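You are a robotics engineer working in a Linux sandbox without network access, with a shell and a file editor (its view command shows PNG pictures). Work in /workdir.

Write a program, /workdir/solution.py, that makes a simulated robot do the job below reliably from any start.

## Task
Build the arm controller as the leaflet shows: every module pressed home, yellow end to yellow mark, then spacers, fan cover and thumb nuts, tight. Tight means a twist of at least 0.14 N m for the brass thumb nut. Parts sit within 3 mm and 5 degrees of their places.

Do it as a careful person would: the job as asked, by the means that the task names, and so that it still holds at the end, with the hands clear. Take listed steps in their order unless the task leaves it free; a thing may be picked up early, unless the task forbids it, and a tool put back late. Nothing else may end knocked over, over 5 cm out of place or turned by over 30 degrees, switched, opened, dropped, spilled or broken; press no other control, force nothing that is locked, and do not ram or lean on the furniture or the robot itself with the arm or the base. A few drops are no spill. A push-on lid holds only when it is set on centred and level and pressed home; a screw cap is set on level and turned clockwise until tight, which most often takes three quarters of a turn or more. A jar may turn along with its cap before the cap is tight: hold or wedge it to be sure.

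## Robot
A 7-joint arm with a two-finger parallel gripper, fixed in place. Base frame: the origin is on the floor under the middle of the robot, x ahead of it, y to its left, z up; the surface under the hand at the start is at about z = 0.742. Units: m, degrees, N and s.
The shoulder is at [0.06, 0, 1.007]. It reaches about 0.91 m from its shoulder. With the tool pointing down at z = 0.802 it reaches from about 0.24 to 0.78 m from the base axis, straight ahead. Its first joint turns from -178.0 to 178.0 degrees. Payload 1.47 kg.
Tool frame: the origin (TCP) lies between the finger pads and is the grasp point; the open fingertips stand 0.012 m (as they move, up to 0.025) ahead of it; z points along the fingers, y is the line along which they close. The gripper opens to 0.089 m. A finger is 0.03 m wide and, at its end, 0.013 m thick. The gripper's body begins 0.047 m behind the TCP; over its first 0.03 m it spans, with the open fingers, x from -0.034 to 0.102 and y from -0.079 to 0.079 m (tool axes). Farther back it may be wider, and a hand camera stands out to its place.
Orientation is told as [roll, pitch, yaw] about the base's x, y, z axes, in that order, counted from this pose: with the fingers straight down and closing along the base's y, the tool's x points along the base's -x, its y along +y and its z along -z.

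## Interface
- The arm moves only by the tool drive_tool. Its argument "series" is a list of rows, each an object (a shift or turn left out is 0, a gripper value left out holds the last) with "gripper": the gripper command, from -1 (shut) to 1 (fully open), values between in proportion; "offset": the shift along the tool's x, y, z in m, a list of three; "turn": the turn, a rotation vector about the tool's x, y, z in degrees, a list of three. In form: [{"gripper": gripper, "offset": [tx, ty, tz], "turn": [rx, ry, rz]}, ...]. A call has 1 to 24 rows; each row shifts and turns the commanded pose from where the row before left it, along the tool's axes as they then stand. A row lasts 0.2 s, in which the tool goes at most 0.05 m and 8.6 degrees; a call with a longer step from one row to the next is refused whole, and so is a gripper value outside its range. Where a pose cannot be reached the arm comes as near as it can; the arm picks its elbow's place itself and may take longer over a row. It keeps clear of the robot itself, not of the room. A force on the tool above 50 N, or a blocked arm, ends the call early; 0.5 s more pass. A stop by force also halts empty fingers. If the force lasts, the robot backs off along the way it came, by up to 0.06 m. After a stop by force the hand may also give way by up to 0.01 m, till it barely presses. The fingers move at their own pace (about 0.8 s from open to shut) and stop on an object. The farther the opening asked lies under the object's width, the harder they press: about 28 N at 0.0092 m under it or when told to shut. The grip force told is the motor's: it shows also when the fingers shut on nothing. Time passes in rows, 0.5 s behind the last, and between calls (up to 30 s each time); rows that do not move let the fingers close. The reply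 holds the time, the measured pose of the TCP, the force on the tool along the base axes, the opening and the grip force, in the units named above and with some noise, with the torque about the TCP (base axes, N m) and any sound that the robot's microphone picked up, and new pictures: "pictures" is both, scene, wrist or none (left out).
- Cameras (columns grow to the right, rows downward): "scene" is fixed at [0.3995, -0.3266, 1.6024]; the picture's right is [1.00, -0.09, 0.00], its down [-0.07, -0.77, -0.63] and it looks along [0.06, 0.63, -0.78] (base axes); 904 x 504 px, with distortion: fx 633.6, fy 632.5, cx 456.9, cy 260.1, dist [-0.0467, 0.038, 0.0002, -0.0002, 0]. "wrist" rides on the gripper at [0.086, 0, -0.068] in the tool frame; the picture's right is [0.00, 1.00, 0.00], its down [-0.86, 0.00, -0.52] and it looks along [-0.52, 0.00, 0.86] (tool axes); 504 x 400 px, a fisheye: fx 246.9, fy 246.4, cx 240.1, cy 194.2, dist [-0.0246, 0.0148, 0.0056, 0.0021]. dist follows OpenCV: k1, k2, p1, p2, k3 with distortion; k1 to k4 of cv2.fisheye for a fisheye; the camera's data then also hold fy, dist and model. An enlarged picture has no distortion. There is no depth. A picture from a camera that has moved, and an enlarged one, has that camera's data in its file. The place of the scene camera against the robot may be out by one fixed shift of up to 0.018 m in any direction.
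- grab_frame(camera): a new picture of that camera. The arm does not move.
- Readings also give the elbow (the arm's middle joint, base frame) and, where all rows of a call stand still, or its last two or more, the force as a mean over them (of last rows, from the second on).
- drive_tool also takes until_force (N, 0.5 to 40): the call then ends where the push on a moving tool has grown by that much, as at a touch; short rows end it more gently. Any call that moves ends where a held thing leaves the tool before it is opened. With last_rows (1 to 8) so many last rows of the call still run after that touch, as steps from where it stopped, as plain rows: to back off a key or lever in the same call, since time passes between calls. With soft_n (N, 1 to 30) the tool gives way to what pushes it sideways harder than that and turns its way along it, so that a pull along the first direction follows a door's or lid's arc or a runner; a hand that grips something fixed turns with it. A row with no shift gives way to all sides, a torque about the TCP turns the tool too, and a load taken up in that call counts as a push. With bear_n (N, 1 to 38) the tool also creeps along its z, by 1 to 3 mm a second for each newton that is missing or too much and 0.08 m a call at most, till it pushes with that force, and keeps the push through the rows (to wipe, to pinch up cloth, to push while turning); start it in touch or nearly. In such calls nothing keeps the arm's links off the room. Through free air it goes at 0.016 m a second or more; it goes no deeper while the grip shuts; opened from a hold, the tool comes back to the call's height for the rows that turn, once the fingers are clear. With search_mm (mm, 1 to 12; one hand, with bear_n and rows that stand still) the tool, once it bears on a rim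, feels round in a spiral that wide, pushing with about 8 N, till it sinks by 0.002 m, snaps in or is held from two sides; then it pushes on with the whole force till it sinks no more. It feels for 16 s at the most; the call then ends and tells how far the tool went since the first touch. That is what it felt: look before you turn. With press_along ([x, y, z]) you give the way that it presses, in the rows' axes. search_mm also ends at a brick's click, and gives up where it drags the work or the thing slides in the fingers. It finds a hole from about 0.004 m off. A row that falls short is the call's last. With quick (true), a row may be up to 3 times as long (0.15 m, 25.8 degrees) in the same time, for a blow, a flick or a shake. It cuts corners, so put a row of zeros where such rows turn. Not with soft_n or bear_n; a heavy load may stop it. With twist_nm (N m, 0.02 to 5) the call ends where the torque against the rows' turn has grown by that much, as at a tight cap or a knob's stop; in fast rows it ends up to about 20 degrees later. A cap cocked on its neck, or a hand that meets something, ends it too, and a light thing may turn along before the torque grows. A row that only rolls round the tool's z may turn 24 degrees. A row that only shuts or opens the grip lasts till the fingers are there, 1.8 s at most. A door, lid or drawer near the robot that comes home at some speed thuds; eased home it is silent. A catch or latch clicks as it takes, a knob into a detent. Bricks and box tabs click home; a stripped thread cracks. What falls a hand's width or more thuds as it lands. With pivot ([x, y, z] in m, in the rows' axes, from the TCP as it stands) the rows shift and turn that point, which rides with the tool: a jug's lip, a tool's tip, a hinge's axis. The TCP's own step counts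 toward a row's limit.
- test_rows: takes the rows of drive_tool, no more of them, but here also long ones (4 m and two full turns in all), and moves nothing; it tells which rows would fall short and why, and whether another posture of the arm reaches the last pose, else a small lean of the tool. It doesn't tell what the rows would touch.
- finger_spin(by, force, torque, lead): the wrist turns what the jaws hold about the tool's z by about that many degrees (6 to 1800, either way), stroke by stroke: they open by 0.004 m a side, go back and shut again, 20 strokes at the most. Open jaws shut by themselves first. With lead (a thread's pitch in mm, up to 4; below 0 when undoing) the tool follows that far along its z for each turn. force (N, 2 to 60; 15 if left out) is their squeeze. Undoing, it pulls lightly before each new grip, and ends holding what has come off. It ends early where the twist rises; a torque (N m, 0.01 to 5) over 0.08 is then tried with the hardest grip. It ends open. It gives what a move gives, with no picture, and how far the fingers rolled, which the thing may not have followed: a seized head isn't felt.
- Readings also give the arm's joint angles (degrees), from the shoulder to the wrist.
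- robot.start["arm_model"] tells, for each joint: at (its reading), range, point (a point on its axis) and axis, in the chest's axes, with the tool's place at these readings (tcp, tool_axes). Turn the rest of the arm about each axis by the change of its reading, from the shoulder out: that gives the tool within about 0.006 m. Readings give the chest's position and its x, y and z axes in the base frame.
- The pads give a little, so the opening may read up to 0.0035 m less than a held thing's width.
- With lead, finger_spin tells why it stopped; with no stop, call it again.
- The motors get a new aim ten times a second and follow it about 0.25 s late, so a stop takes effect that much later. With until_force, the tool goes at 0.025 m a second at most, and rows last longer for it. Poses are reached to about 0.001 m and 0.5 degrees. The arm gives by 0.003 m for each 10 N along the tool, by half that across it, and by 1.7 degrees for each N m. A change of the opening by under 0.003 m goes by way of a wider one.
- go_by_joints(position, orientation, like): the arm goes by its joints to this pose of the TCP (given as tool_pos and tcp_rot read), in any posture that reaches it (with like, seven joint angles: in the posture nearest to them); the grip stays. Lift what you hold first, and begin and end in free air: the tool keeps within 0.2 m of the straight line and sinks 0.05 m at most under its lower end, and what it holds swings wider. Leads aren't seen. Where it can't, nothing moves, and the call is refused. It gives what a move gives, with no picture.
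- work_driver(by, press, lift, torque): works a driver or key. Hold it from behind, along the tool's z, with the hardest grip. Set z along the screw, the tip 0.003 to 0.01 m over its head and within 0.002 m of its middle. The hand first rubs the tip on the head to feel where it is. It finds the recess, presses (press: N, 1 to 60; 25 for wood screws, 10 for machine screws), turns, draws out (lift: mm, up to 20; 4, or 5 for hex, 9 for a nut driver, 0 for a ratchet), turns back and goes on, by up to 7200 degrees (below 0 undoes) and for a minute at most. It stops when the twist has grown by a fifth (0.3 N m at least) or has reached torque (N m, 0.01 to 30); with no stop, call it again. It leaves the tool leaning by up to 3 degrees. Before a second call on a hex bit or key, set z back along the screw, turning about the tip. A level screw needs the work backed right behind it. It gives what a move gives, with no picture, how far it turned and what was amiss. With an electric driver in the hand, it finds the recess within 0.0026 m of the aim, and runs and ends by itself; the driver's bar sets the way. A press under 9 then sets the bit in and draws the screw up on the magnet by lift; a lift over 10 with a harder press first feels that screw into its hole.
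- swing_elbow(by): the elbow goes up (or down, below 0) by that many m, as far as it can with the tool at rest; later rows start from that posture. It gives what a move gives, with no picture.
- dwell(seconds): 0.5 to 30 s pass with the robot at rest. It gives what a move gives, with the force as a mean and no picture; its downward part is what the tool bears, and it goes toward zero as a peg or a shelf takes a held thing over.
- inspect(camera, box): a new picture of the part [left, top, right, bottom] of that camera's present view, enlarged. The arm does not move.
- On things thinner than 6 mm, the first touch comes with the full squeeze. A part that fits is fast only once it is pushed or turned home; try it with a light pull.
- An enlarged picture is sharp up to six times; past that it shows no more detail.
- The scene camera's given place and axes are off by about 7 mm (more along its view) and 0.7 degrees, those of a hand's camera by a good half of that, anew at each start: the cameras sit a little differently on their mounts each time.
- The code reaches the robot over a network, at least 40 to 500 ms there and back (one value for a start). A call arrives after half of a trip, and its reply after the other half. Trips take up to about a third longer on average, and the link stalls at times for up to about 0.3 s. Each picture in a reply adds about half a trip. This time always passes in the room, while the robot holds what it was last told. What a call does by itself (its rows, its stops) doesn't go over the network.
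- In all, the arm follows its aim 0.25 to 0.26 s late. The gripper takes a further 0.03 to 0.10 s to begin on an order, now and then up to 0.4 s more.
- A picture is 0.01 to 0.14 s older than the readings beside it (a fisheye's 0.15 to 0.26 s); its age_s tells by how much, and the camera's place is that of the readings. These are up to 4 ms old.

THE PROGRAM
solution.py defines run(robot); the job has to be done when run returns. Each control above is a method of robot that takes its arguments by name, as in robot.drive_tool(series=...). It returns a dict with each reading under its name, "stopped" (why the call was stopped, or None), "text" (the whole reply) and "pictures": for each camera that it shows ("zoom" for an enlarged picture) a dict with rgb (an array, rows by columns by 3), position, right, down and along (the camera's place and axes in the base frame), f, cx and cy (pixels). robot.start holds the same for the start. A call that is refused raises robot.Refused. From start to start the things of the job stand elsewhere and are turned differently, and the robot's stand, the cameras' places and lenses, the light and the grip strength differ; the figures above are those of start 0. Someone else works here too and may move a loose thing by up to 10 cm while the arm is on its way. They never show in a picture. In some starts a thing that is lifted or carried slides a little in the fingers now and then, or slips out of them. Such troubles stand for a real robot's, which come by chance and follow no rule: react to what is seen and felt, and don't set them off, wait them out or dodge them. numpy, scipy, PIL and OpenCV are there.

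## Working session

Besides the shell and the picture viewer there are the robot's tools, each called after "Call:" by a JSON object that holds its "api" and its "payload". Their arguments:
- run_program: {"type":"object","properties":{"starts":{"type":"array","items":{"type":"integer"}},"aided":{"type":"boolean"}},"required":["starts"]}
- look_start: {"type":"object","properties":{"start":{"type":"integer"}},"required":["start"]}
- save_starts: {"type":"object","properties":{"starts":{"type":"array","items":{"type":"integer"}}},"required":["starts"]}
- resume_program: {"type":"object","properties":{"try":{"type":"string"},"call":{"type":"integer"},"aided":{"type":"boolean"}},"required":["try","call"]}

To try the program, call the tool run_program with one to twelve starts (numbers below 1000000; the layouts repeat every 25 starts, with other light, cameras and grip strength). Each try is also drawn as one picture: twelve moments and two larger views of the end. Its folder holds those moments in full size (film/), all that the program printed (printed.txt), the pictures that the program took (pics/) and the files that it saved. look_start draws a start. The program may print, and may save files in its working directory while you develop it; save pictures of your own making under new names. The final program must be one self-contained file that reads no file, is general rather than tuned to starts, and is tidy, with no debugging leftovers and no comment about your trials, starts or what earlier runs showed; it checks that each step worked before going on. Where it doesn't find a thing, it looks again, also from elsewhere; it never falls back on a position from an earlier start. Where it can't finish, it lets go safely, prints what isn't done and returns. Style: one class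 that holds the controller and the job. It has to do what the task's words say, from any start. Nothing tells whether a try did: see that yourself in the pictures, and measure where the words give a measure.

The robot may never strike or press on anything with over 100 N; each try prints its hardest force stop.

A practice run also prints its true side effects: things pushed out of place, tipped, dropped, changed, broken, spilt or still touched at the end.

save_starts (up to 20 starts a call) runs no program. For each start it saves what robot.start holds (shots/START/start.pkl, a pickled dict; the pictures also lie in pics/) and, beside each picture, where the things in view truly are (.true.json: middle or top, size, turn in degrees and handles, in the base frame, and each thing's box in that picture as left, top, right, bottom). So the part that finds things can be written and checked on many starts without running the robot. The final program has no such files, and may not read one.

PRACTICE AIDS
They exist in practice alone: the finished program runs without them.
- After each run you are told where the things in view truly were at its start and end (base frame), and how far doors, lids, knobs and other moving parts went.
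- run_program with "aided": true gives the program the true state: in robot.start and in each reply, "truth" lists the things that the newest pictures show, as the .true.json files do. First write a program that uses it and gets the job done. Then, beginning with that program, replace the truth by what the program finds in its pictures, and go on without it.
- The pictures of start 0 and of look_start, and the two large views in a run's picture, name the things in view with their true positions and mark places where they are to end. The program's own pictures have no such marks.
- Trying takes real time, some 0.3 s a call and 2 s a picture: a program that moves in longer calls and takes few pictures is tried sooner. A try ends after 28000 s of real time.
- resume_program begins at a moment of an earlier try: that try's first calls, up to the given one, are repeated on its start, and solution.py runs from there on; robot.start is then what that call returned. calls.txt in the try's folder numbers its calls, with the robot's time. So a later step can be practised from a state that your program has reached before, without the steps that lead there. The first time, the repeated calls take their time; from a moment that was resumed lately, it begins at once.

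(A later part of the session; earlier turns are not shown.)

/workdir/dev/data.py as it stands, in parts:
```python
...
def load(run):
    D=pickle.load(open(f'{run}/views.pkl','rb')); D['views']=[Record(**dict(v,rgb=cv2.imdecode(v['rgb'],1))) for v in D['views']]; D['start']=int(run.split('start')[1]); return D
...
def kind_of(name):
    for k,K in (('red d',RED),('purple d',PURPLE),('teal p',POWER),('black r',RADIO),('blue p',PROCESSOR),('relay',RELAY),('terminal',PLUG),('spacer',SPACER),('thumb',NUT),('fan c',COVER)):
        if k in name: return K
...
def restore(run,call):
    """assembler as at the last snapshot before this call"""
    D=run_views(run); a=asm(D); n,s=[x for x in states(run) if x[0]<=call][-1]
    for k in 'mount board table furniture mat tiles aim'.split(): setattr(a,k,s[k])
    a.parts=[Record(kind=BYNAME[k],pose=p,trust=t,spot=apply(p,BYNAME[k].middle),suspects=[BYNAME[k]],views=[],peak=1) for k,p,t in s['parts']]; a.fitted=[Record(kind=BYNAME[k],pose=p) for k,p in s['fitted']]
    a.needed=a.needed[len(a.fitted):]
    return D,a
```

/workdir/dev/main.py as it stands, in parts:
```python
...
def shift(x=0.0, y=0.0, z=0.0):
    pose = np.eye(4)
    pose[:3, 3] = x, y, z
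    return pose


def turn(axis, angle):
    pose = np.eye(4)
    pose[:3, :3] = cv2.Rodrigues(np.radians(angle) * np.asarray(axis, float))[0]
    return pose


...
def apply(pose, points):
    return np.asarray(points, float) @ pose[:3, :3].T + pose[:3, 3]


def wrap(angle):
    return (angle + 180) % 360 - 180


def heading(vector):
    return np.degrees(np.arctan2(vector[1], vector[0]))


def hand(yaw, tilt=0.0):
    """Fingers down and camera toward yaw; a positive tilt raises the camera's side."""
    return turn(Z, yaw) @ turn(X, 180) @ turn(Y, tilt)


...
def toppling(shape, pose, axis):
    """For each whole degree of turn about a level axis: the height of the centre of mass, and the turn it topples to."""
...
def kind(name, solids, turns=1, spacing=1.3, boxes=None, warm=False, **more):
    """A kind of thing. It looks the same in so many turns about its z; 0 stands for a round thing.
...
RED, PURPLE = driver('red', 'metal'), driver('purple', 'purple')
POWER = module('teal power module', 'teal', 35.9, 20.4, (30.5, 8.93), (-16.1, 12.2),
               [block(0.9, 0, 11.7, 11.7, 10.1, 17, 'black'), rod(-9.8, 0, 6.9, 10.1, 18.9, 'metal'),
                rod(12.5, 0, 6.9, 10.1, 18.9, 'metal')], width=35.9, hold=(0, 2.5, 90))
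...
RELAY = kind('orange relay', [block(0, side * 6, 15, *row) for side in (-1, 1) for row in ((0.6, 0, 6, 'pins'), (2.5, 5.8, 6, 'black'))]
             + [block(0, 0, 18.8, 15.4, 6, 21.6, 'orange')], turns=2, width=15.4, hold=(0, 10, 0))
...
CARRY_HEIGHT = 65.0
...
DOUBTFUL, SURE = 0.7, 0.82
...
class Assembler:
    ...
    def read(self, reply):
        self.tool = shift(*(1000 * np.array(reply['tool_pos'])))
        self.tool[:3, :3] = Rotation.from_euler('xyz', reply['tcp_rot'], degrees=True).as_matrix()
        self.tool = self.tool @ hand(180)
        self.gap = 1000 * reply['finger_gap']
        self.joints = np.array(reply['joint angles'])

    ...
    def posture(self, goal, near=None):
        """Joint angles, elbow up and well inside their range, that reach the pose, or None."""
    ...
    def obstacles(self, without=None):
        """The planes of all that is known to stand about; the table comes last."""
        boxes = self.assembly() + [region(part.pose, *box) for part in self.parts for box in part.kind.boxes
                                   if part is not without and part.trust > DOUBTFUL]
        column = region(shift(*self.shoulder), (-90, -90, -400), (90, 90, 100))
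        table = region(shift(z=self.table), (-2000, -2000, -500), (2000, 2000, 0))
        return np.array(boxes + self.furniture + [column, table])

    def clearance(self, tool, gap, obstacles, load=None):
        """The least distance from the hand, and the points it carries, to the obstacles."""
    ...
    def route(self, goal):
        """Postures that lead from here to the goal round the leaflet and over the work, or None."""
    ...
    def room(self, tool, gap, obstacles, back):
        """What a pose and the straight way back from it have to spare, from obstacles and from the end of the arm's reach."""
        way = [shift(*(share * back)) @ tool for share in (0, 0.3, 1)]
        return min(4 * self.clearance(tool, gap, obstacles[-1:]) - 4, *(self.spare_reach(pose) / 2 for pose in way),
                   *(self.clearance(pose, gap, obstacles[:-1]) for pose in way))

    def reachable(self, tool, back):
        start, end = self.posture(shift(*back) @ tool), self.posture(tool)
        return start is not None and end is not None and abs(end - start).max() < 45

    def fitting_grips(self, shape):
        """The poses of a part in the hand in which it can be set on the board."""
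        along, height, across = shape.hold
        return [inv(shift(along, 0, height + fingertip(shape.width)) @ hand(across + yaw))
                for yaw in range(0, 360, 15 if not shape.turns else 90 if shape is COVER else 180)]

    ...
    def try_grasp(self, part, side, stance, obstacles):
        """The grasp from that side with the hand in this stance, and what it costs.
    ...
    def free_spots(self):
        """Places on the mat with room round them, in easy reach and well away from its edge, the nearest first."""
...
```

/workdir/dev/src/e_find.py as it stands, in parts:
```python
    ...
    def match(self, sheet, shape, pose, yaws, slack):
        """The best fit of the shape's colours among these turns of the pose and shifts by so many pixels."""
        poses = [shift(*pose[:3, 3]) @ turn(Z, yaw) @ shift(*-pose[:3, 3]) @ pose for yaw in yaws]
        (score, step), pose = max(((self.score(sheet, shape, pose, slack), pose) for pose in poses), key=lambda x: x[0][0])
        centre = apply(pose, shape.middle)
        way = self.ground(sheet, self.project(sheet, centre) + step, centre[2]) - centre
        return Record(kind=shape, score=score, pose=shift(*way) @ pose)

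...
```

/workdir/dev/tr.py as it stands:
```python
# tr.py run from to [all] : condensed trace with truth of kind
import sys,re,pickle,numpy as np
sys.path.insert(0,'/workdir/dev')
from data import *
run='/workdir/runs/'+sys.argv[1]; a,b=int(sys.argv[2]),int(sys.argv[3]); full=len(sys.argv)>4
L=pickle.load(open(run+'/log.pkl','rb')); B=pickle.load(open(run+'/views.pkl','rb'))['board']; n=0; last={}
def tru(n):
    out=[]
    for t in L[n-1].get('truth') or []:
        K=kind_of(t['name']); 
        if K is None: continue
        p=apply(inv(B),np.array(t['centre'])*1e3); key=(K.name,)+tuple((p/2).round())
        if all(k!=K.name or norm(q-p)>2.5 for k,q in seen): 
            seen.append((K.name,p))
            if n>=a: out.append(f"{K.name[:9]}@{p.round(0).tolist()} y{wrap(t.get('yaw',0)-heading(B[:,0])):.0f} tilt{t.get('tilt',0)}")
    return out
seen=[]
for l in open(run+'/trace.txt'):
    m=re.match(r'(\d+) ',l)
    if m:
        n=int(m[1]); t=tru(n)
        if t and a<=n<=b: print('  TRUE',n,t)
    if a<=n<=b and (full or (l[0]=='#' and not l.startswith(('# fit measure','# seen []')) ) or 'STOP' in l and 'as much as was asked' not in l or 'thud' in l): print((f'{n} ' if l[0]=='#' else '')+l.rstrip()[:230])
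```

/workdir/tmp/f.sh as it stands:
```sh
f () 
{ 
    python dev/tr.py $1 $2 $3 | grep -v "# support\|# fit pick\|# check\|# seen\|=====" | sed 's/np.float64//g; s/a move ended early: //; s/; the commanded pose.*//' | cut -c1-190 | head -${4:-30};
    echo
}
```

```bash
cd /workdir; . tmp/f.sh; grep -h -B4 "# !!!!!.*out of reach" runs/018_start1{25,30,34}/trace.txt | cut -c1-330; echo; f 018_start127 1512 1570 14; python dev/tr.py 018_start127 1530 1570 | grep "support\|fit pick" | head; grep -h "# moving" runs/018_start132/trace.txt runs/018_start130/trace.txt | sed 's/np.float64//g' | cut -c1-150 | head -40
```

```text
331 go_by_joints  t700.6 [217.7, 258.7, 830.2] [-0.3, 34.9, -50.4] gap 17.8
# refused go_by_joints it found no way there; nothing moved
332 drive series=24 t706.2 [108.2, 219.9, 789.7] [23.9, -10.6, -122.9] gap 17.8
333 drive series=14 t710.4 [74.9, 273.9, 803.4] [20.2, 34.9, -144.0] gap 17.8 ['out of reach, approached as far as the arm can: row 11 (row 11: the arm would meet the rob']
# !!!!! a move ended early: out of reach
--
1235 inspect box=[161, 34, 316, 189]
1236 go_by_joints  t3261.7 [66.0, 236.3, 802.0] [0.0, -15.5, -92.0] gap 22.0
# refused go_by_joints it found no way there; nothing moved
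1237 drive series=20 t3267.2 [29.3, 275.4, 798.0] [18.4, 21.8, -129.1] gap 22.0 ['out of reach, approached as far as the arm can: row 15 (row 15: the arm would meet the rob']
# !!!!! a move ended early: out of reach
--
1503 inspect box=[162, 35, 317, 190]
1504 go_by_joints  t3882.0 [65.0, 236.3, 801.6] [-0.2, -15.8, -91.2] gap 20.9
# refused go_by_joints it found no way there; nothing moved
1505 drive series=20 t3887.6 [28.1, 275.6, 798.4] [18.4, 21.9, -128.7] gap 20.9 ['out of reach, approached as far as the arm can: row 15 (row 15: the arm would meet the rob']
# !!!!! a move ended early: out of reach
--
1632 inspect box=[162, 34, 317, 189]
1633 go_by_joints  t4226.1 [124.3, 153.2, 829.8] [2.5, -35.5, -101.3] gap 21.1
# refused go_by_joints it found no way there; nothing moved
1634 drive series=22 t4232.3 [97.0, 215.3, 799.5] [30.4, 31.7, -141.6] gap 21.1 ['out of reach, approached as far as the arm can: row 17 (row 17: the arm would meet the rob']
# !!!!! a move ended early: out of reach
--
1711 inspect box=[163, 34, 317, 189]
1712 go_by_joints  t4406.2 [123.2, 194.4, 807.4] [1.1, -21.9, -96.4] gap 20.8
# refused go_by_joints it found no way there; nothing moved
1713 drive series=20 t4411.5 [74.7, 236.2, 800.0] [17.5, 27.1, -144.1] gap 20.8 ['out of reach, approached as far as the arm can: row 17 (row 17: the arm would meet the rob']
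# !!!!! a move ended early: out of reach
--
816 drive series=24 t2049.5 [106.9, 283.7, 807.2] [20.4, -12.1, -117.3] gap 27.3
817 drive series=14 t2053.9 [33.9, 371.5, 849.1] [-0.2, 44.9, -155.2] gap 27.3
# refused go_by_joints it found no way there; nothing moved
818 drive series=2 t2054.8 [33.2, 371.0, 827.4] [-0.1, 44.9, -155.2] gap 27.3 ['out of reach, approached as far as the arm can: row 1 (row 1: the arm would meet the robot']
# !!!!! a move ended early: out of reach

  TRUE 1512 ['green plu@[-52.0, -43.0, 65.0] y-180 tilt0']
1514 # INJECT hover [-53.0, -43.0, 46.0]
  TRUE 1515 ['green plu@[-50.0, -43.0, 17.0] y177 tilt12']
  TRUE 1517 ['green plu@[-47.0, -43.0, 16.0] y-180 tilt31']
1520 # !!!!! the green plug has slipped
1540 # board search vote 2.74 ('green plu@[-46.0, -43.0] y-179 up0.85 t1.21', 'z15.0', 'q0.92')
1540 # moving green plu@[-46.0, -43.0] y-179 up0.85 t1.21 ([0.0, 32.0, -0.0, -0.0, 14.0, 0.0, 0.0], 'room', 8, 'w', 15, 'fall', (0.0), 'lean', 1)
1546 # !!!!! the green plug is not where it was
1565 # board search vote 2.76 ('green plu@[-46.0, -43.0] y0 up0.85 t1.21', 'z15.0', 'q0.93')
1565 # moving green plu@[-46.0, -43.0] y0 up0.85 t1.21 ([0.0, 32.0, 0.0, 0.0, 14.0, 1.0, 0.0], 'room', 8, 'w', 15, 'fall', (0.0), 'lean', 1)

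1546 # fit pick green plug q0.69 [0.02, 0.04, 0.04, 0.09, 0.08, -0.05]
1546 # support 0.46
1546 # support 0.93
# moving red drive@[-1.0, -87.0] y-7 m0.85 t1.03 ([-2.0, -1.0, -1.0, 1.0, 3.0, -14.0, 1.0], 'room', 6, 'w', 21, 'fall', (0.1), 'lean', 0)
# moving teal powe@[157.0, 49.0] y173 m0.71 t0.87 ([-0.0, 0.0, 0.0, 0.0, 3.0, -9.0, 0.0], 'room', 8, 'w', 20, 'fall', (0.0), 'lean', 0)
# moving teal powe@[184.0, 96.0] y165 t1.22 ([0.0, -0.0, -0.0, 0.0, 3.0, -0.0, 0.0], 'room', 8, 'w', 20, 'fall', (0.0), 'lean', 0)
# moving teal powe@[199.0, -29.0] y105 t1.17 ([0.0, 0.0, -0.0, 0.0, 3.0, -1.0, 0.0], 'room', 7, 'w', 20, 'fall', (0.0), 'lean', 0)
# moving teal powe@[200.0, -30.0] y-74 t1.17 ([0.0, 0.0, 0.0, 0.0, 4.0, 0.0, 1.0], 'room', 7, 'w', 20, 'fall', (0.0), 'lean', 0)
# moving teal powe@[199.0, -30.0] y-75 t1.19 ([0.0, 0.0, -0.0, -0.0, 3.0, -0.0, 0.0], 'room', 8, 'w', 20, 'fall', (0.0), 'lean', 0)
# moving teal powe@[200.0, -28.0] y105 t1.18 ([-0.0, -0.0, -0.0, 0.0, 3.0, 0.0, 1.0], 'room', 8, 'w', 20, 'fall', (0.0), 'lean', 0)
# moving teal powe@[199.0, -28.0] y-75 t1.19 ([0.0, 0.0, 0.0, 0.0, 3.0, 1.0, 0.0], 'room', 8, 'w', 20, 'fall', (0.0), 'lean', 0)
# moving teal powe@[200.0, -29.0] y-75 t1.20 ([-0.0, -0.0, -0.0, 0.0, 4.0, -1.0, 0.0], 'room', 7, 'w', 20, 'fall', (0.0), 'lean', 0)
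# moving teal powe@[200.0, -29.0] y-75 t1.18 ([-0.0, -0.0, -0.0, 0.0, 3.0, 0.0, 0.0], 'room', 8, 'w', 20, 'fall', (0.0), 'lean', 0)
# moving teal powe@[200.0, -30.0] y-75 t1.17 ([0.0, -0.0, -0.0, -0.0, 3.0, 0.0, 1.0], 'room', 7, 'w', 20, 'fall', (0.0), 'lean', 0)
# moving teal powe@[198.0, -27.0] y104 t1.19 ([0.0, 1.0, -0.0, -0.0, 4.0, 0.0, 0.0], 'room', 7, 'w', 20, 'fall', (0.0), 'lean', 0)
# moving teal powe@[199.0, -27.0] y105 t1.20 ([-0.0, -0.0, -0.0, -0.0, 3.0, 0.0, 0.0], 'room', 7, 'w', 20, 'fall', (0.0), 'lean', 0)
# moving teal powe@[201.0, -29.0] y105 t1.18 ([0.0, 0.0, -0.0, 0.0, 3.0, 2.0, 0.0], 'room', 8, 'w', 20, 'fall', (0.0), 'lean', 0)
# moving teal powe@[201.0, -29.0] y105 up1.00 t1.16 ([1.0, 5.0, 0.0, -0.0, 5.0, -7.0, 0.0], 'room', 8, 'w', 20, 'fall', (0.0), 'lean', 1)
# moving black rad@[19.0, -93.0] y93 t1.20 ([0.0, -0.0, -0.0, -0.0, 3.0, -9.0, 0.0], 'room', 8, 'w', 19, 'fall', (0.0), 'lean', 0)
# moving orange re@[86.0, -13.0] y116 up-1.00 t1.16 ([-22.0, 68.0, -2.0, 0.0, 3.0, 10.0, 0.0], 'room', 2, 'w', 19, 'fall', (0.0), 'lean', 90)
# moving green plu@[-3.0, 59.0] y-138 t1.15 ([-0.0, -0.0, -0.0, -0.0, 14.0, -0.0, 0.0], 'room', 6, 'w', 21, 'fall', (0.0), 'lean', 0)
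# moving green plu@[-3.0, 59.0] y42 t1.13 ([0.0, 0.0, 0.0, -0.0, 14.0, 0.0, 0.0], 'room', 7, 'w', 21, 'fall', (0.0), 'lean', 0)
# moving spacer@[-90.0, 107.0] y-10 up0.00 t1.24 ([3.0, 3.0, -0.0, 0.0, 2.0, -6.0, 0.0], 'room', 5, 'w', 14, 'fall', (0.0), 'lean', 90)
# moving spacer@[-148.0, -26.0] y-129 up0.01 t1.25 ([-10.0, 70.0, -1.0, -3.0, 2.0, 4.0, 0.0], 'room', 1, 'w', 14, 'fall', (1.0), 'lean', 0)
# moving teal powe@[28.0, -92.0] y-36 m0.85 t1.10 ([-0.0, -0.0, 35.0, -0.0, 2.0, -6.0, 1.0], 'room', 7, 'w', 36, 'fall', (0.0), 'lean', 0)
# moving teal powe@[10.0, -95.0] y154 t1.25 ([-0.0, -1.0, 25.0, 0.0, 2.0, -5.0, 0.0], 'room', 8, 'w', 36, 'fall', (0.0), 'lean', 0)
# moving teal powe@[10.0, -95.0] y154 t1.16 ([0.0, 0.0, 24.0, 0.0, 2.0, -5.0, 1.0], 'room', 8, 'w', 36, 'fall', (0.0), 'lean', 0)
# moving teal powe@[10.0, -96.0] y153 t1.21 ([-0.0, -0.0, 25.0, -0.0, 2.0, -6.0, 0.0], 'room', 8, 'w', 36, 'fall', (0.0), 'lean', 0)
# moving teal powe@[10.0, -95.0] y153 t1.21 ([-0.0, -1.0, 24.0, -0.0, 2.0, -5.0, 0.0], 'room', 8, 'w', 36, 'fall', (0.0), 'lean', 0)
# moving black rad@[13.0, -97.0] y151 up0.99 t0.89 ([-7.0, 0.0, 3.0, 1.0, 4.0, -11.0, 0.0], 'room', 4, 'w', 29, 'fall', (0.0), 'lean', 2)
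# moving black rad@[13.0, -96.0] y152 up0.97 t0.90 ([7.0, 14.0, 2.0, 1.0, 5.0, -5.0, 1.0], 'room', 3, 'w', 30, 'fall', (0.0), 'lean', 12)
# moving black rad@[164.0, 90.0] y-169 up-0.89 t0.91 ([-0.0, 69.0, -0.0, -0.0, 6.0, 9.0, 0.0], 'room', 3, 'w', 23, 'fall', (1.1), 'lean', 71)
# moving black rad@[262.0, -16.0] y-53 up0.95 t0.85 ([-0.0, 9.0, 1.0, -0.0, 8.0, -13.0, 0.0], 'room', 6, 'w', 21, 'fall', (0.7), 'lean', 12)
# moving black rad@[155.0, 86.0] y-76 up0.09 t0.66 ([-0.0, 69.0, -10.0, -0.0, 4.0, 11.0, 1.0], 'room', 4, 'w', 31, 'fall', (3.4), 'lean', 3)
# moving black rad@[165.0, 84.0] y100 up-0.94 t0.85 ([0.0, 1.0, 0.0, 0.0, 2.0, 0.0, 0.0], 'room', 8, 'w', 20, 'fall', (0.0), 'lean', 160)
# moving black rad@[163.0, 93.0] y-57 up0.97 t0.84 ([9.0, -5.0, 1.0, 0.0, 2.0, -1.0, 0.0], 'room', 8, 'w', 29, 'fall', (0.0), 'lean', 2)
# moving black rad@[163.0, 87.0] y164 up-0.99 t0.89 ([-0.0, -2.0, -0.0, 0.0, 3.0, 2.0, 0.0], 'room', 7, 'w', 20, 'fall', (0.0), 'lean', 174)
# moving black rad@[164.0, 90.0] y34 up0.98 t0.84 ([-2.0, 8.0, -0.0, -0.0, 4.0, 1.0, 0.0], 'room', 8, 'w', 30, 'fall', (0.0), 'lean', 5)
# moving black rad@[166.0, 88.0] y175 up-0.88 t0.88 ([-1.0, 69.0, 0.0, 1.0, 2.0, 11.0, 0.0], 'room', 9, 'w', 31, 'fall', (0.0), 'lean', 81)
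# moving black rad@[124.0, -4.0] y-84 t1.22 ([0.0, 0.0, -0.0, 0.0, 3.0, -15.0, 0.0], 'room', 8, 'w', 29, 'fall', (0.0), 'lean', 0)
# moving black rad@[163.0, 89.0] y154 t1.25 ([0.0, 0.0, -0.0, -0.0, 4.0, -0.0, 0.0], 'room', 7, 'w', 19, 'fall', (0.0), 'lean', 0)
# moving black rad@[164.0, 86.0] y161 up1.00 t1.28 ([-1.0, 4.0, -0.0, -0.0, 4.0, -8.0, 0.0], 'room', 8, 'w', 29, 'fall', (0.0), 'lean', 0)
# moving black rad@[147.0, 63.0] y-164 up1.00 t1.01 ([3.0, -2.0, 1.0, -0.0, 2.0, -0.0, 0.0], 'room', 4, 'w', 19, 'fall', (0.0), 'lean', 1)
```

```bash
cd /workdir; cat > tmp/s2.py <<'E'
import sys,re,pickle,glob,os
sys.path.insert(0,'/workdir/dev')
from data import *
R=[];S=[]
for run in sorted(glob.glob('/workdir/runs/01[78]*')):
    L=pickle.load(open(run+'/log.pkl','rb')); B=pickle.load(open(run+'/views.pkl','rb'))['board']
    ls=open(run+'/trace.txt').read().split('\n'); n=0
    for i,l in enumerate(ls):
        m=re.match(r'(\d+) ',l)
        if m: n=int(m[1])
        if l.startswith('# fit pick'):
            a,b=(float(ls[i+k].split()[-1]) for k in (1,2)); R.append((round(a/max(b,.01),2),a,run[-12:],n,l[11:24]))
        m=re.match(r"# (studied|board search vote \S+) \(?'?(.*?)@\[(.*?), (.*?)\].* t(\S+?)[', ].*q([\d.]+)",l)
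        if m:
            T=[(kind_of(t['name']),apply(inv(B),np.array(t['centre'])*1e3)) for e in L[max(0,n-12):n] for t in e.get('truth') or [] if kind_of(t['name'])]
            d=min([norm(p[:2]-[float(m[3]),float(m[4])]) for k,p in T if k.name.startswith(m[2])]+[99])
            S.append((m[1][:5],d<5,float(m[6]),float(m[5]),m[2],run[-12:],n))
R.sort(); print(len(R)); print([r[:2] for r in R[:70]])
for w in ('studi','board'):
  for ok in (True,False):
    x=sorted((s[2],s[3]) for s in S if s[0]==w and s[1]==ok and 'thumb' not in s[4]); print(w,ok,len(x),x[:30] if ok else [y for y in x if y[0]>.45])
E
python tmp/s2.py | head -c 5000
```

```text
525
[(0.0, 0.0), (0.0, 0.0), (0.24, 0.11), (0.24, 0.23), (0.34, 0.21), (0.4, 0.23), (0.41, 0.36), (0.43, 0.38), (0.44, 0.28), (0.47, 0.26), (0.49, 0.46), (0.5, 0.48), (0.51, 0.46), (0.52, 0.31), (0.53, 0.33), (0.53, 0.48), (0.56, 0.42), (0.56, 0.44), (0.56, 0.46), (0.56, 0.47), (0.56, 0.53), (0.58, 0.49), (0.59, 0.57), (0.59, 0.57), (0.61, 0.59), (0.61, 0.6), (0.62, 0.51), (0.62, 0.6), (0.63, 0.62), (0.64, 0.5), (0.64, 0.61), (0.65, 0.58), (0.65, 0.62), (0.66, 0.63), (0.67, 0.54), (0.67, 0.64), (0.68, 0.47), (0.68, 0.65), (0.68, 0.67), (0.69, 0.67), (0.69, 0.67), (0.69, 0.68), (0.69, 0.68), (0.7, 0.5), (0.7, 0.68), (0.7, 0.69), (0.71, 0.4), (0.71, 0.58), (0.71, 0.61), (0.71, 0.65), (0.71, 0.68), (0.71, 0.68), (0.73, 0.69), (0.73, 0.7), (0.74, 0.62), (0.74, 0.65), (0.74, 0.69), (0.74, 0.7), (0.74, 0.73), (0.74, 0.73), (0.75, 0.65), (0.75, 0.71), (0.75, 0.72), (0.75, 0.74), (0.76, 0.64), (0.76, 0.68), (0.76, 0.73), (0.77, 0.59), (0.77, 0.72), (0.77, 0.75)]
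studi True 324 [(0.26, 0.0), (0.27, 0.0), (0.46, 0.0), (0.5, 0.0), (0.53, 0.0), (0.69, 0.0), (0.71, 0.0), (0.78, 1.08), (0.78, 1.08), (0.79, 1.06), (0.8, 0.95), (0.8, 1.1), (0.81, 1.04), (0.82, 1.12), (0.83, 1.09), (0.84, 1.08), (0.84, 1.08), (0.84, 1.14), (0.85, 0.0), (0.85, 0.0), (0.85, 1.13), (0.85, 1.14), (0.86, 1.14), (0.86, 1.16), (0.86, 1.16), (0.86, 1.16), (0.86, 1.16), (0.86, 1.16), (0.86, 1.16), (0.86, 1.16)]
studi False 259 [(0.46, 0.0), (0.54, 0.0), (0.54, 0.67), (0.54, 0.84), (0.55, 0.63), (0.55, 0.85), (0.56, 0.86), (0.57, 0.87), (0.59, 0.87), (0.6, 0.0), (0.6, 0.0), (0.65, 0.0), (0.65, 0.68), (0.66, 0.7), (0.66, 0.75), (0.66, 0.86), (0.66, 0.89), (0.67, 0.84), (0.67, 0.85), (0.67, 0.85), (0.68, 0.84), (0.68, 0.9), (0.71, 0.89), (0.72, 0.88), (0.73, 0.81), (0.73, 0.82), (0.73, 0.89), (0.73, 0.9), (0.74, 0.91), (0.78, 0.0), (0.82, 0.87), (0.82, 0.87), (0.82, 0.9), (0.89, 1.18), (0.95, 0.0)]
board True 60 [(0.77, 1.0), (0.78, 0.91), (0.8, 0.97), (0.84, 1.06), (0.87, 0.9), (0.88, 1.16), (0.89, 1.07), (0.89, 1.18), (0.89, 1.19), (0.9, 1.04), (0.9, 1.13), (0.9, 1.2), (0.91, 1.21), (0.92, 1.16), (0.92, 1.21), (0.92, 1.21), (0.92, 1.21), (0.93, 1.14), (0.93, 1.15), (0.93, 1.15), (0.93, 1.15), (0.93, 1.18), (0.93, 1.18), (0.93, 1.21), (0.93, 1.22), (0.93, 1.23), (0.94, 1.07), (0.94, 1.09), (0.94, 1.12), (0.94, 1.14)]
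board False 7 [(0.56, 0.66), (0.66, 0.77), (0.68, 0.87), (0.73, 1.01), (0.77, 0.84), (0.84, 0.9), (0.96, 1.08)]
```

```bash
cd /workdir; cat > tmp/g4.py <<'E'
import os; os.environ['OMP_NUM_THREADS']=os.environ['OPENBLAS_NUM_THREADS']='1'
import sys; sys.path.insert(0,'/workdir/dev')
from data import *
D,a=restore('018_start132',700)
print([(p.kind.name[:6],apply(inv(a.board),p.spot)[:2].round().tolist(),round(p.trust,2)) for p in a.parts if p.trust>DOUBTFUL and norm(p.spot-a.board[:3,3])<200], [p.kind.name for p in a.fitted])
seat=a.board@shift(55,-3,2); ob=a.obstacles()
for g in a.fitting_grips(POWER):
    T=seat@inv(g); j=a.posture(T); print(a.room(T,POWER.width+6,ob,Z*50),j,a.reachable(T,Z*50))
    print([ (k,round(a.clearance(T,POWER.width+6,ob[k:k+1]),1)) for k in range(len(ob)) if a.clearance(T,POWER.width+6,ob[k:k+1])<4])
    for y in (105,-75):
        P=a.board@shift(200,-29,-11)@turn(Z,y)@inv(g); print('  ',y,a.room(P,POWER.width+6,ob,Z*50),a.posture(P))
E
python tmp/g4.py | head -c 3000; . tmp/f.sh;  f 018_start132 380 460 14; f 018_start132 960 1016 14
```

```text
[('black ', [-32.0, -144.0], np.float32(1.16)), ('spacer', [-109.0, 122.0], np.float32(1.39)), ('thumb ', [-89.0, -85.0], np.float32(1.3)), ('green ', [141.0, -77.0], np.float32(1.38)), ('green ', [32.0, 113.0], np.float32(1.26)), ('thumb ', [139.0, 120.0], np.float32(1.32)), ('blue p', [158.0, 3.0], np.float32(1.2))] ['red driver', 'purple driver']
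5.109719683995536 [ 31.78  27.62  -0.   112.68  -0.01  39.71 -13.18] True
[]
   105 0.7437558304179674 [  16.67   33.33   -0.    105.67   -0.01   41.01 -133.3 ]
   -75 0.7437558304179674 [ 16.67  33.33  -0.   105.67  -0.01  41.01  46.71]
5.109719683995536 None False
[]
   105 0.7437558304179674 [ 16.67  33.33  -0.   105.67  -0.01  41.01  46.71]
   -75 0.7437558304179674 [  16.67   33.33   -0.    105.67   -0.01   41.01 -133.3 ]
383 # moving teal powe@[157.0, 49.0] y173 m0.71 t0.87 ([-0.0, 0.0, 0.0, 0.0, 3.0, -9.0, 0.0], 'room', 8, 'w', 20, 'fall', (0.0), 'lean', 0)
  TRUE 388 ['teal powe@[183.0, 96.0, -0.0] y165 tilt0']
393 # !!!!! the fingers did not close on the teal power module as they should
414 # board search vote 0.94 None
428 # studied teal powe@[184.0, 96.0] y165 t1.22 q0.92 z-0.1 ['teal', 'blac', 'blue']
428 # moving teal powe@[184.0, 96.0] y165 t1.22 ([0.0, -0.0, -0.0, 0.0, 3.0, -0.0, 0.0], 'room', 8, 'w', 20, 'fall', (0.0), 'lean', 0)
  TRUE 439 ['teal powe@[185.0, 96.0, 65.0] y165 tilt0']
  TRUE 440 ['teal powe@[199.0, -28.0, 64.0] y105 tilt0']
  TRUE 441 ['teal powe@[200.0, -29.0, 24.0] y105 tilt0']
  TRUE 442 ['teal powe@[199.0, -28.0, -0.0] y105 tilt0']

  TRUE 962 ['teal powe@[202.0, -28.0, -0.0] y105 tilt0']
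  TRUE 963 ['teal powe@[203.0, -27.0, 65.0] y105 tilt0']
986 # board search vote 0.90 None
998 # studied teal powe@[199.0, -30.0] y57 t1.16 q0.86 z-1.0 ['teal', 'blac', 'blue', 'gree', 'spac']
  TRUE 1007 ['teal powe@[57.0, -4.0, 65.0] y-1 tilt0']
  TRUE 1010 ['teal powe@[55.0, -5.0, 23.0] y-1 tilt0']
  TRUE 1011 ['teal powe@[55.0, -2.0, 22.0] y-1 tilt0']
1013 # miss [0.27, -0.19, 9.94]
  TRUE 1014 ['teal powe@[55.0, -3.0, 13.0] y0 tilt0']
1014 # sunk [0.07, -0.09, 0.44] True
1016 # RESULT 4 teal power module None True ['the fingers did not close on the teal po', 'the teal power module could not be broug', 'the teal power module could not be broug']
```

```bash
cd /workdir; cat > tmp/g4.py <<'E'
import os; os.environ['OMP_NUM_THREADS']=os.environ['OPENBLAS_NUM_THREADS']='1'
import sys; sys.path.insert(0,'/workdir/dev')
from data import *
from collections import Counter
for run,call,K,pos,rot,st in (('018_start127',90,RED,(46,30,18),turn(X,180),(-10,69,0,-1,8,8,0)),('018_start132',1220,RELAY,(86,-13,11),turn(Z,116)@turn(X,180),(-22,68,-2,0,3,10,0))):
  D,a=restore(run,call); L=pickle.load(open(f'/workdir/runs/{run}/log.pkl','rb')); a.read(L[{90:94,1220:1227}[call]])
  pose=a.board@shift(*pos)@rot@shift(*-K.middle); part=Record(kind=K,pose=pose); ob=a.obstacles()
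  for line,yaw in product(pose[:3,:2].T,(90,-90)):
    side=Record(yaw=heading(line)+yaw,slope=0); side.heights,side.ends=toppling(K,pose,hand(side.yaw)[:3,1])
    p=a.try_grasp(part,side,np.array(st,float),ob)
    if abs(wrap(heading((pose@p.tool)[:,1])-heading(a.tool[:,1])))>10: continue
    held=a.held=Record(kind=K,grip=p.grip,rest=p.rest,width=p.width); C=Counter(); print(run,a.joints,p.room,(p.rest@inv(p.grip))[:3].round(2).tolist())
    outward = heading(held.rest[:3, 2] + 0.2 * np.cross(Z, (held.rest @ inv(held.grip))[:3, 1]))
    for spot in a.free_spots()[:240:12]:
      for s in (0, 45, -45, 90, -90, 135, -135, 180):
        P=shift(*spot) @ turn(Z, heading(spot) - outward + s) @ held.rest; tool=P@inv(held.grip); back = 50 * (Z - tool[:3, 2]) / norm(Z - tool[:3, 2])
        c=(s,round(wrap(heading(tool[:,2])-heading(spot))),bool(a.clearance(tool, held.width + 7, ob[:-1]) > 8), bool(a.reachable(tool, Z * CARRY_HEIGHT)), bool(a.room(shift(z=10) @ tool, held.width + 7, ob, back) > 5))
        if all(c[2:]): c+=(a.route(shift(z=65)@tool) is not None,a.posture(tool).round(-1)[[4,6]].tolist().__repr__())
        C[c]+=1
    for k,v in sorted(C.items()): print('  ',k,v)
E
python tmp/g4.py | head -c 5000
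```

```text
018_start127 [ -4.9  -0.7 -15.5 135.9   8.8  48.5  62.2] 6.9392090845653005 [[-0.0, -1.0, -0.0, 0.06], [-0.36, 0.0, -0.93, 21.97], [0.93, 0.0, -0.36, 27.05]]
   (-135, -135, False, False, False) 12
   (-135, -135, False, True, False) 8
   (-90, -90, False, True, False) 19
   (-90, -90, False, True, True) 1
   (-45, -45, False, False, False) 16
   (-45, -45, False, False, True) 3
   (-45, -45, False, True, False) 1
   (0, 0, False, False, False) 18
   (0, 0, False, False, True) 2
   (45, 45, False, False, False) 12
   (45, 45, False, False, True) 8
   (90, 90, False, True, False) 14
   (90, 90, False, True, True) 6
   (135, 135, False, False, False) 12
   (135, 135, False, True, False) 7
   (135, 135, False, True, True) 1
   (180, 180, False, False, False) 19
   (180, 180, False, False, True) 1
018_start132 [20.1 37.3  0.  82.9 14.3 77.9 35.1] 1.6763839663431508 [[0.35, -0.33, 0.88, -20.46], [-0.12, -0.95, -0.3, 7.05], [0.93, 0.0, -0.37, 27.18]]
   (-135, -135, False, False, False) 12
   (-135, -135, False, True, False) 7
   (-135, -135, False, True, True) 1
   (-90, -90, False, True, False) 16
   (-90, -90, False, True, True) 4
   (-45, -45, False, False, False) 1
   (-45, -45, False, False, True) 2
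   (-45, -45, False, True, False) 6
   (-45, -45, False, True, True) 4
   (-45, -45, True, False, True) 7
   (0, 0, False, False, False) 10
   (0, 0, False, False, True) 2
   (0, 0, False, True, False) 6
   (0, 0, True, False, True) 2
   (45, 45, False, False, False) 8
   (45, 45, False, False, True) 2
   (45, 45, False, True, False) 3
   (45, 45, False, True, True) 1
   (45, 45, True, False, True) 6
   (90, 90, False, True, False) 11
   (90, 90, False, True, True) 8
   (90, 90, True, True, True, True, '[50.0, -160.0]') 1
   (135, 135, False, False, False) 11
   (135, 135, False, True, False) 9
   (180, -180, False, False, False) 20
```

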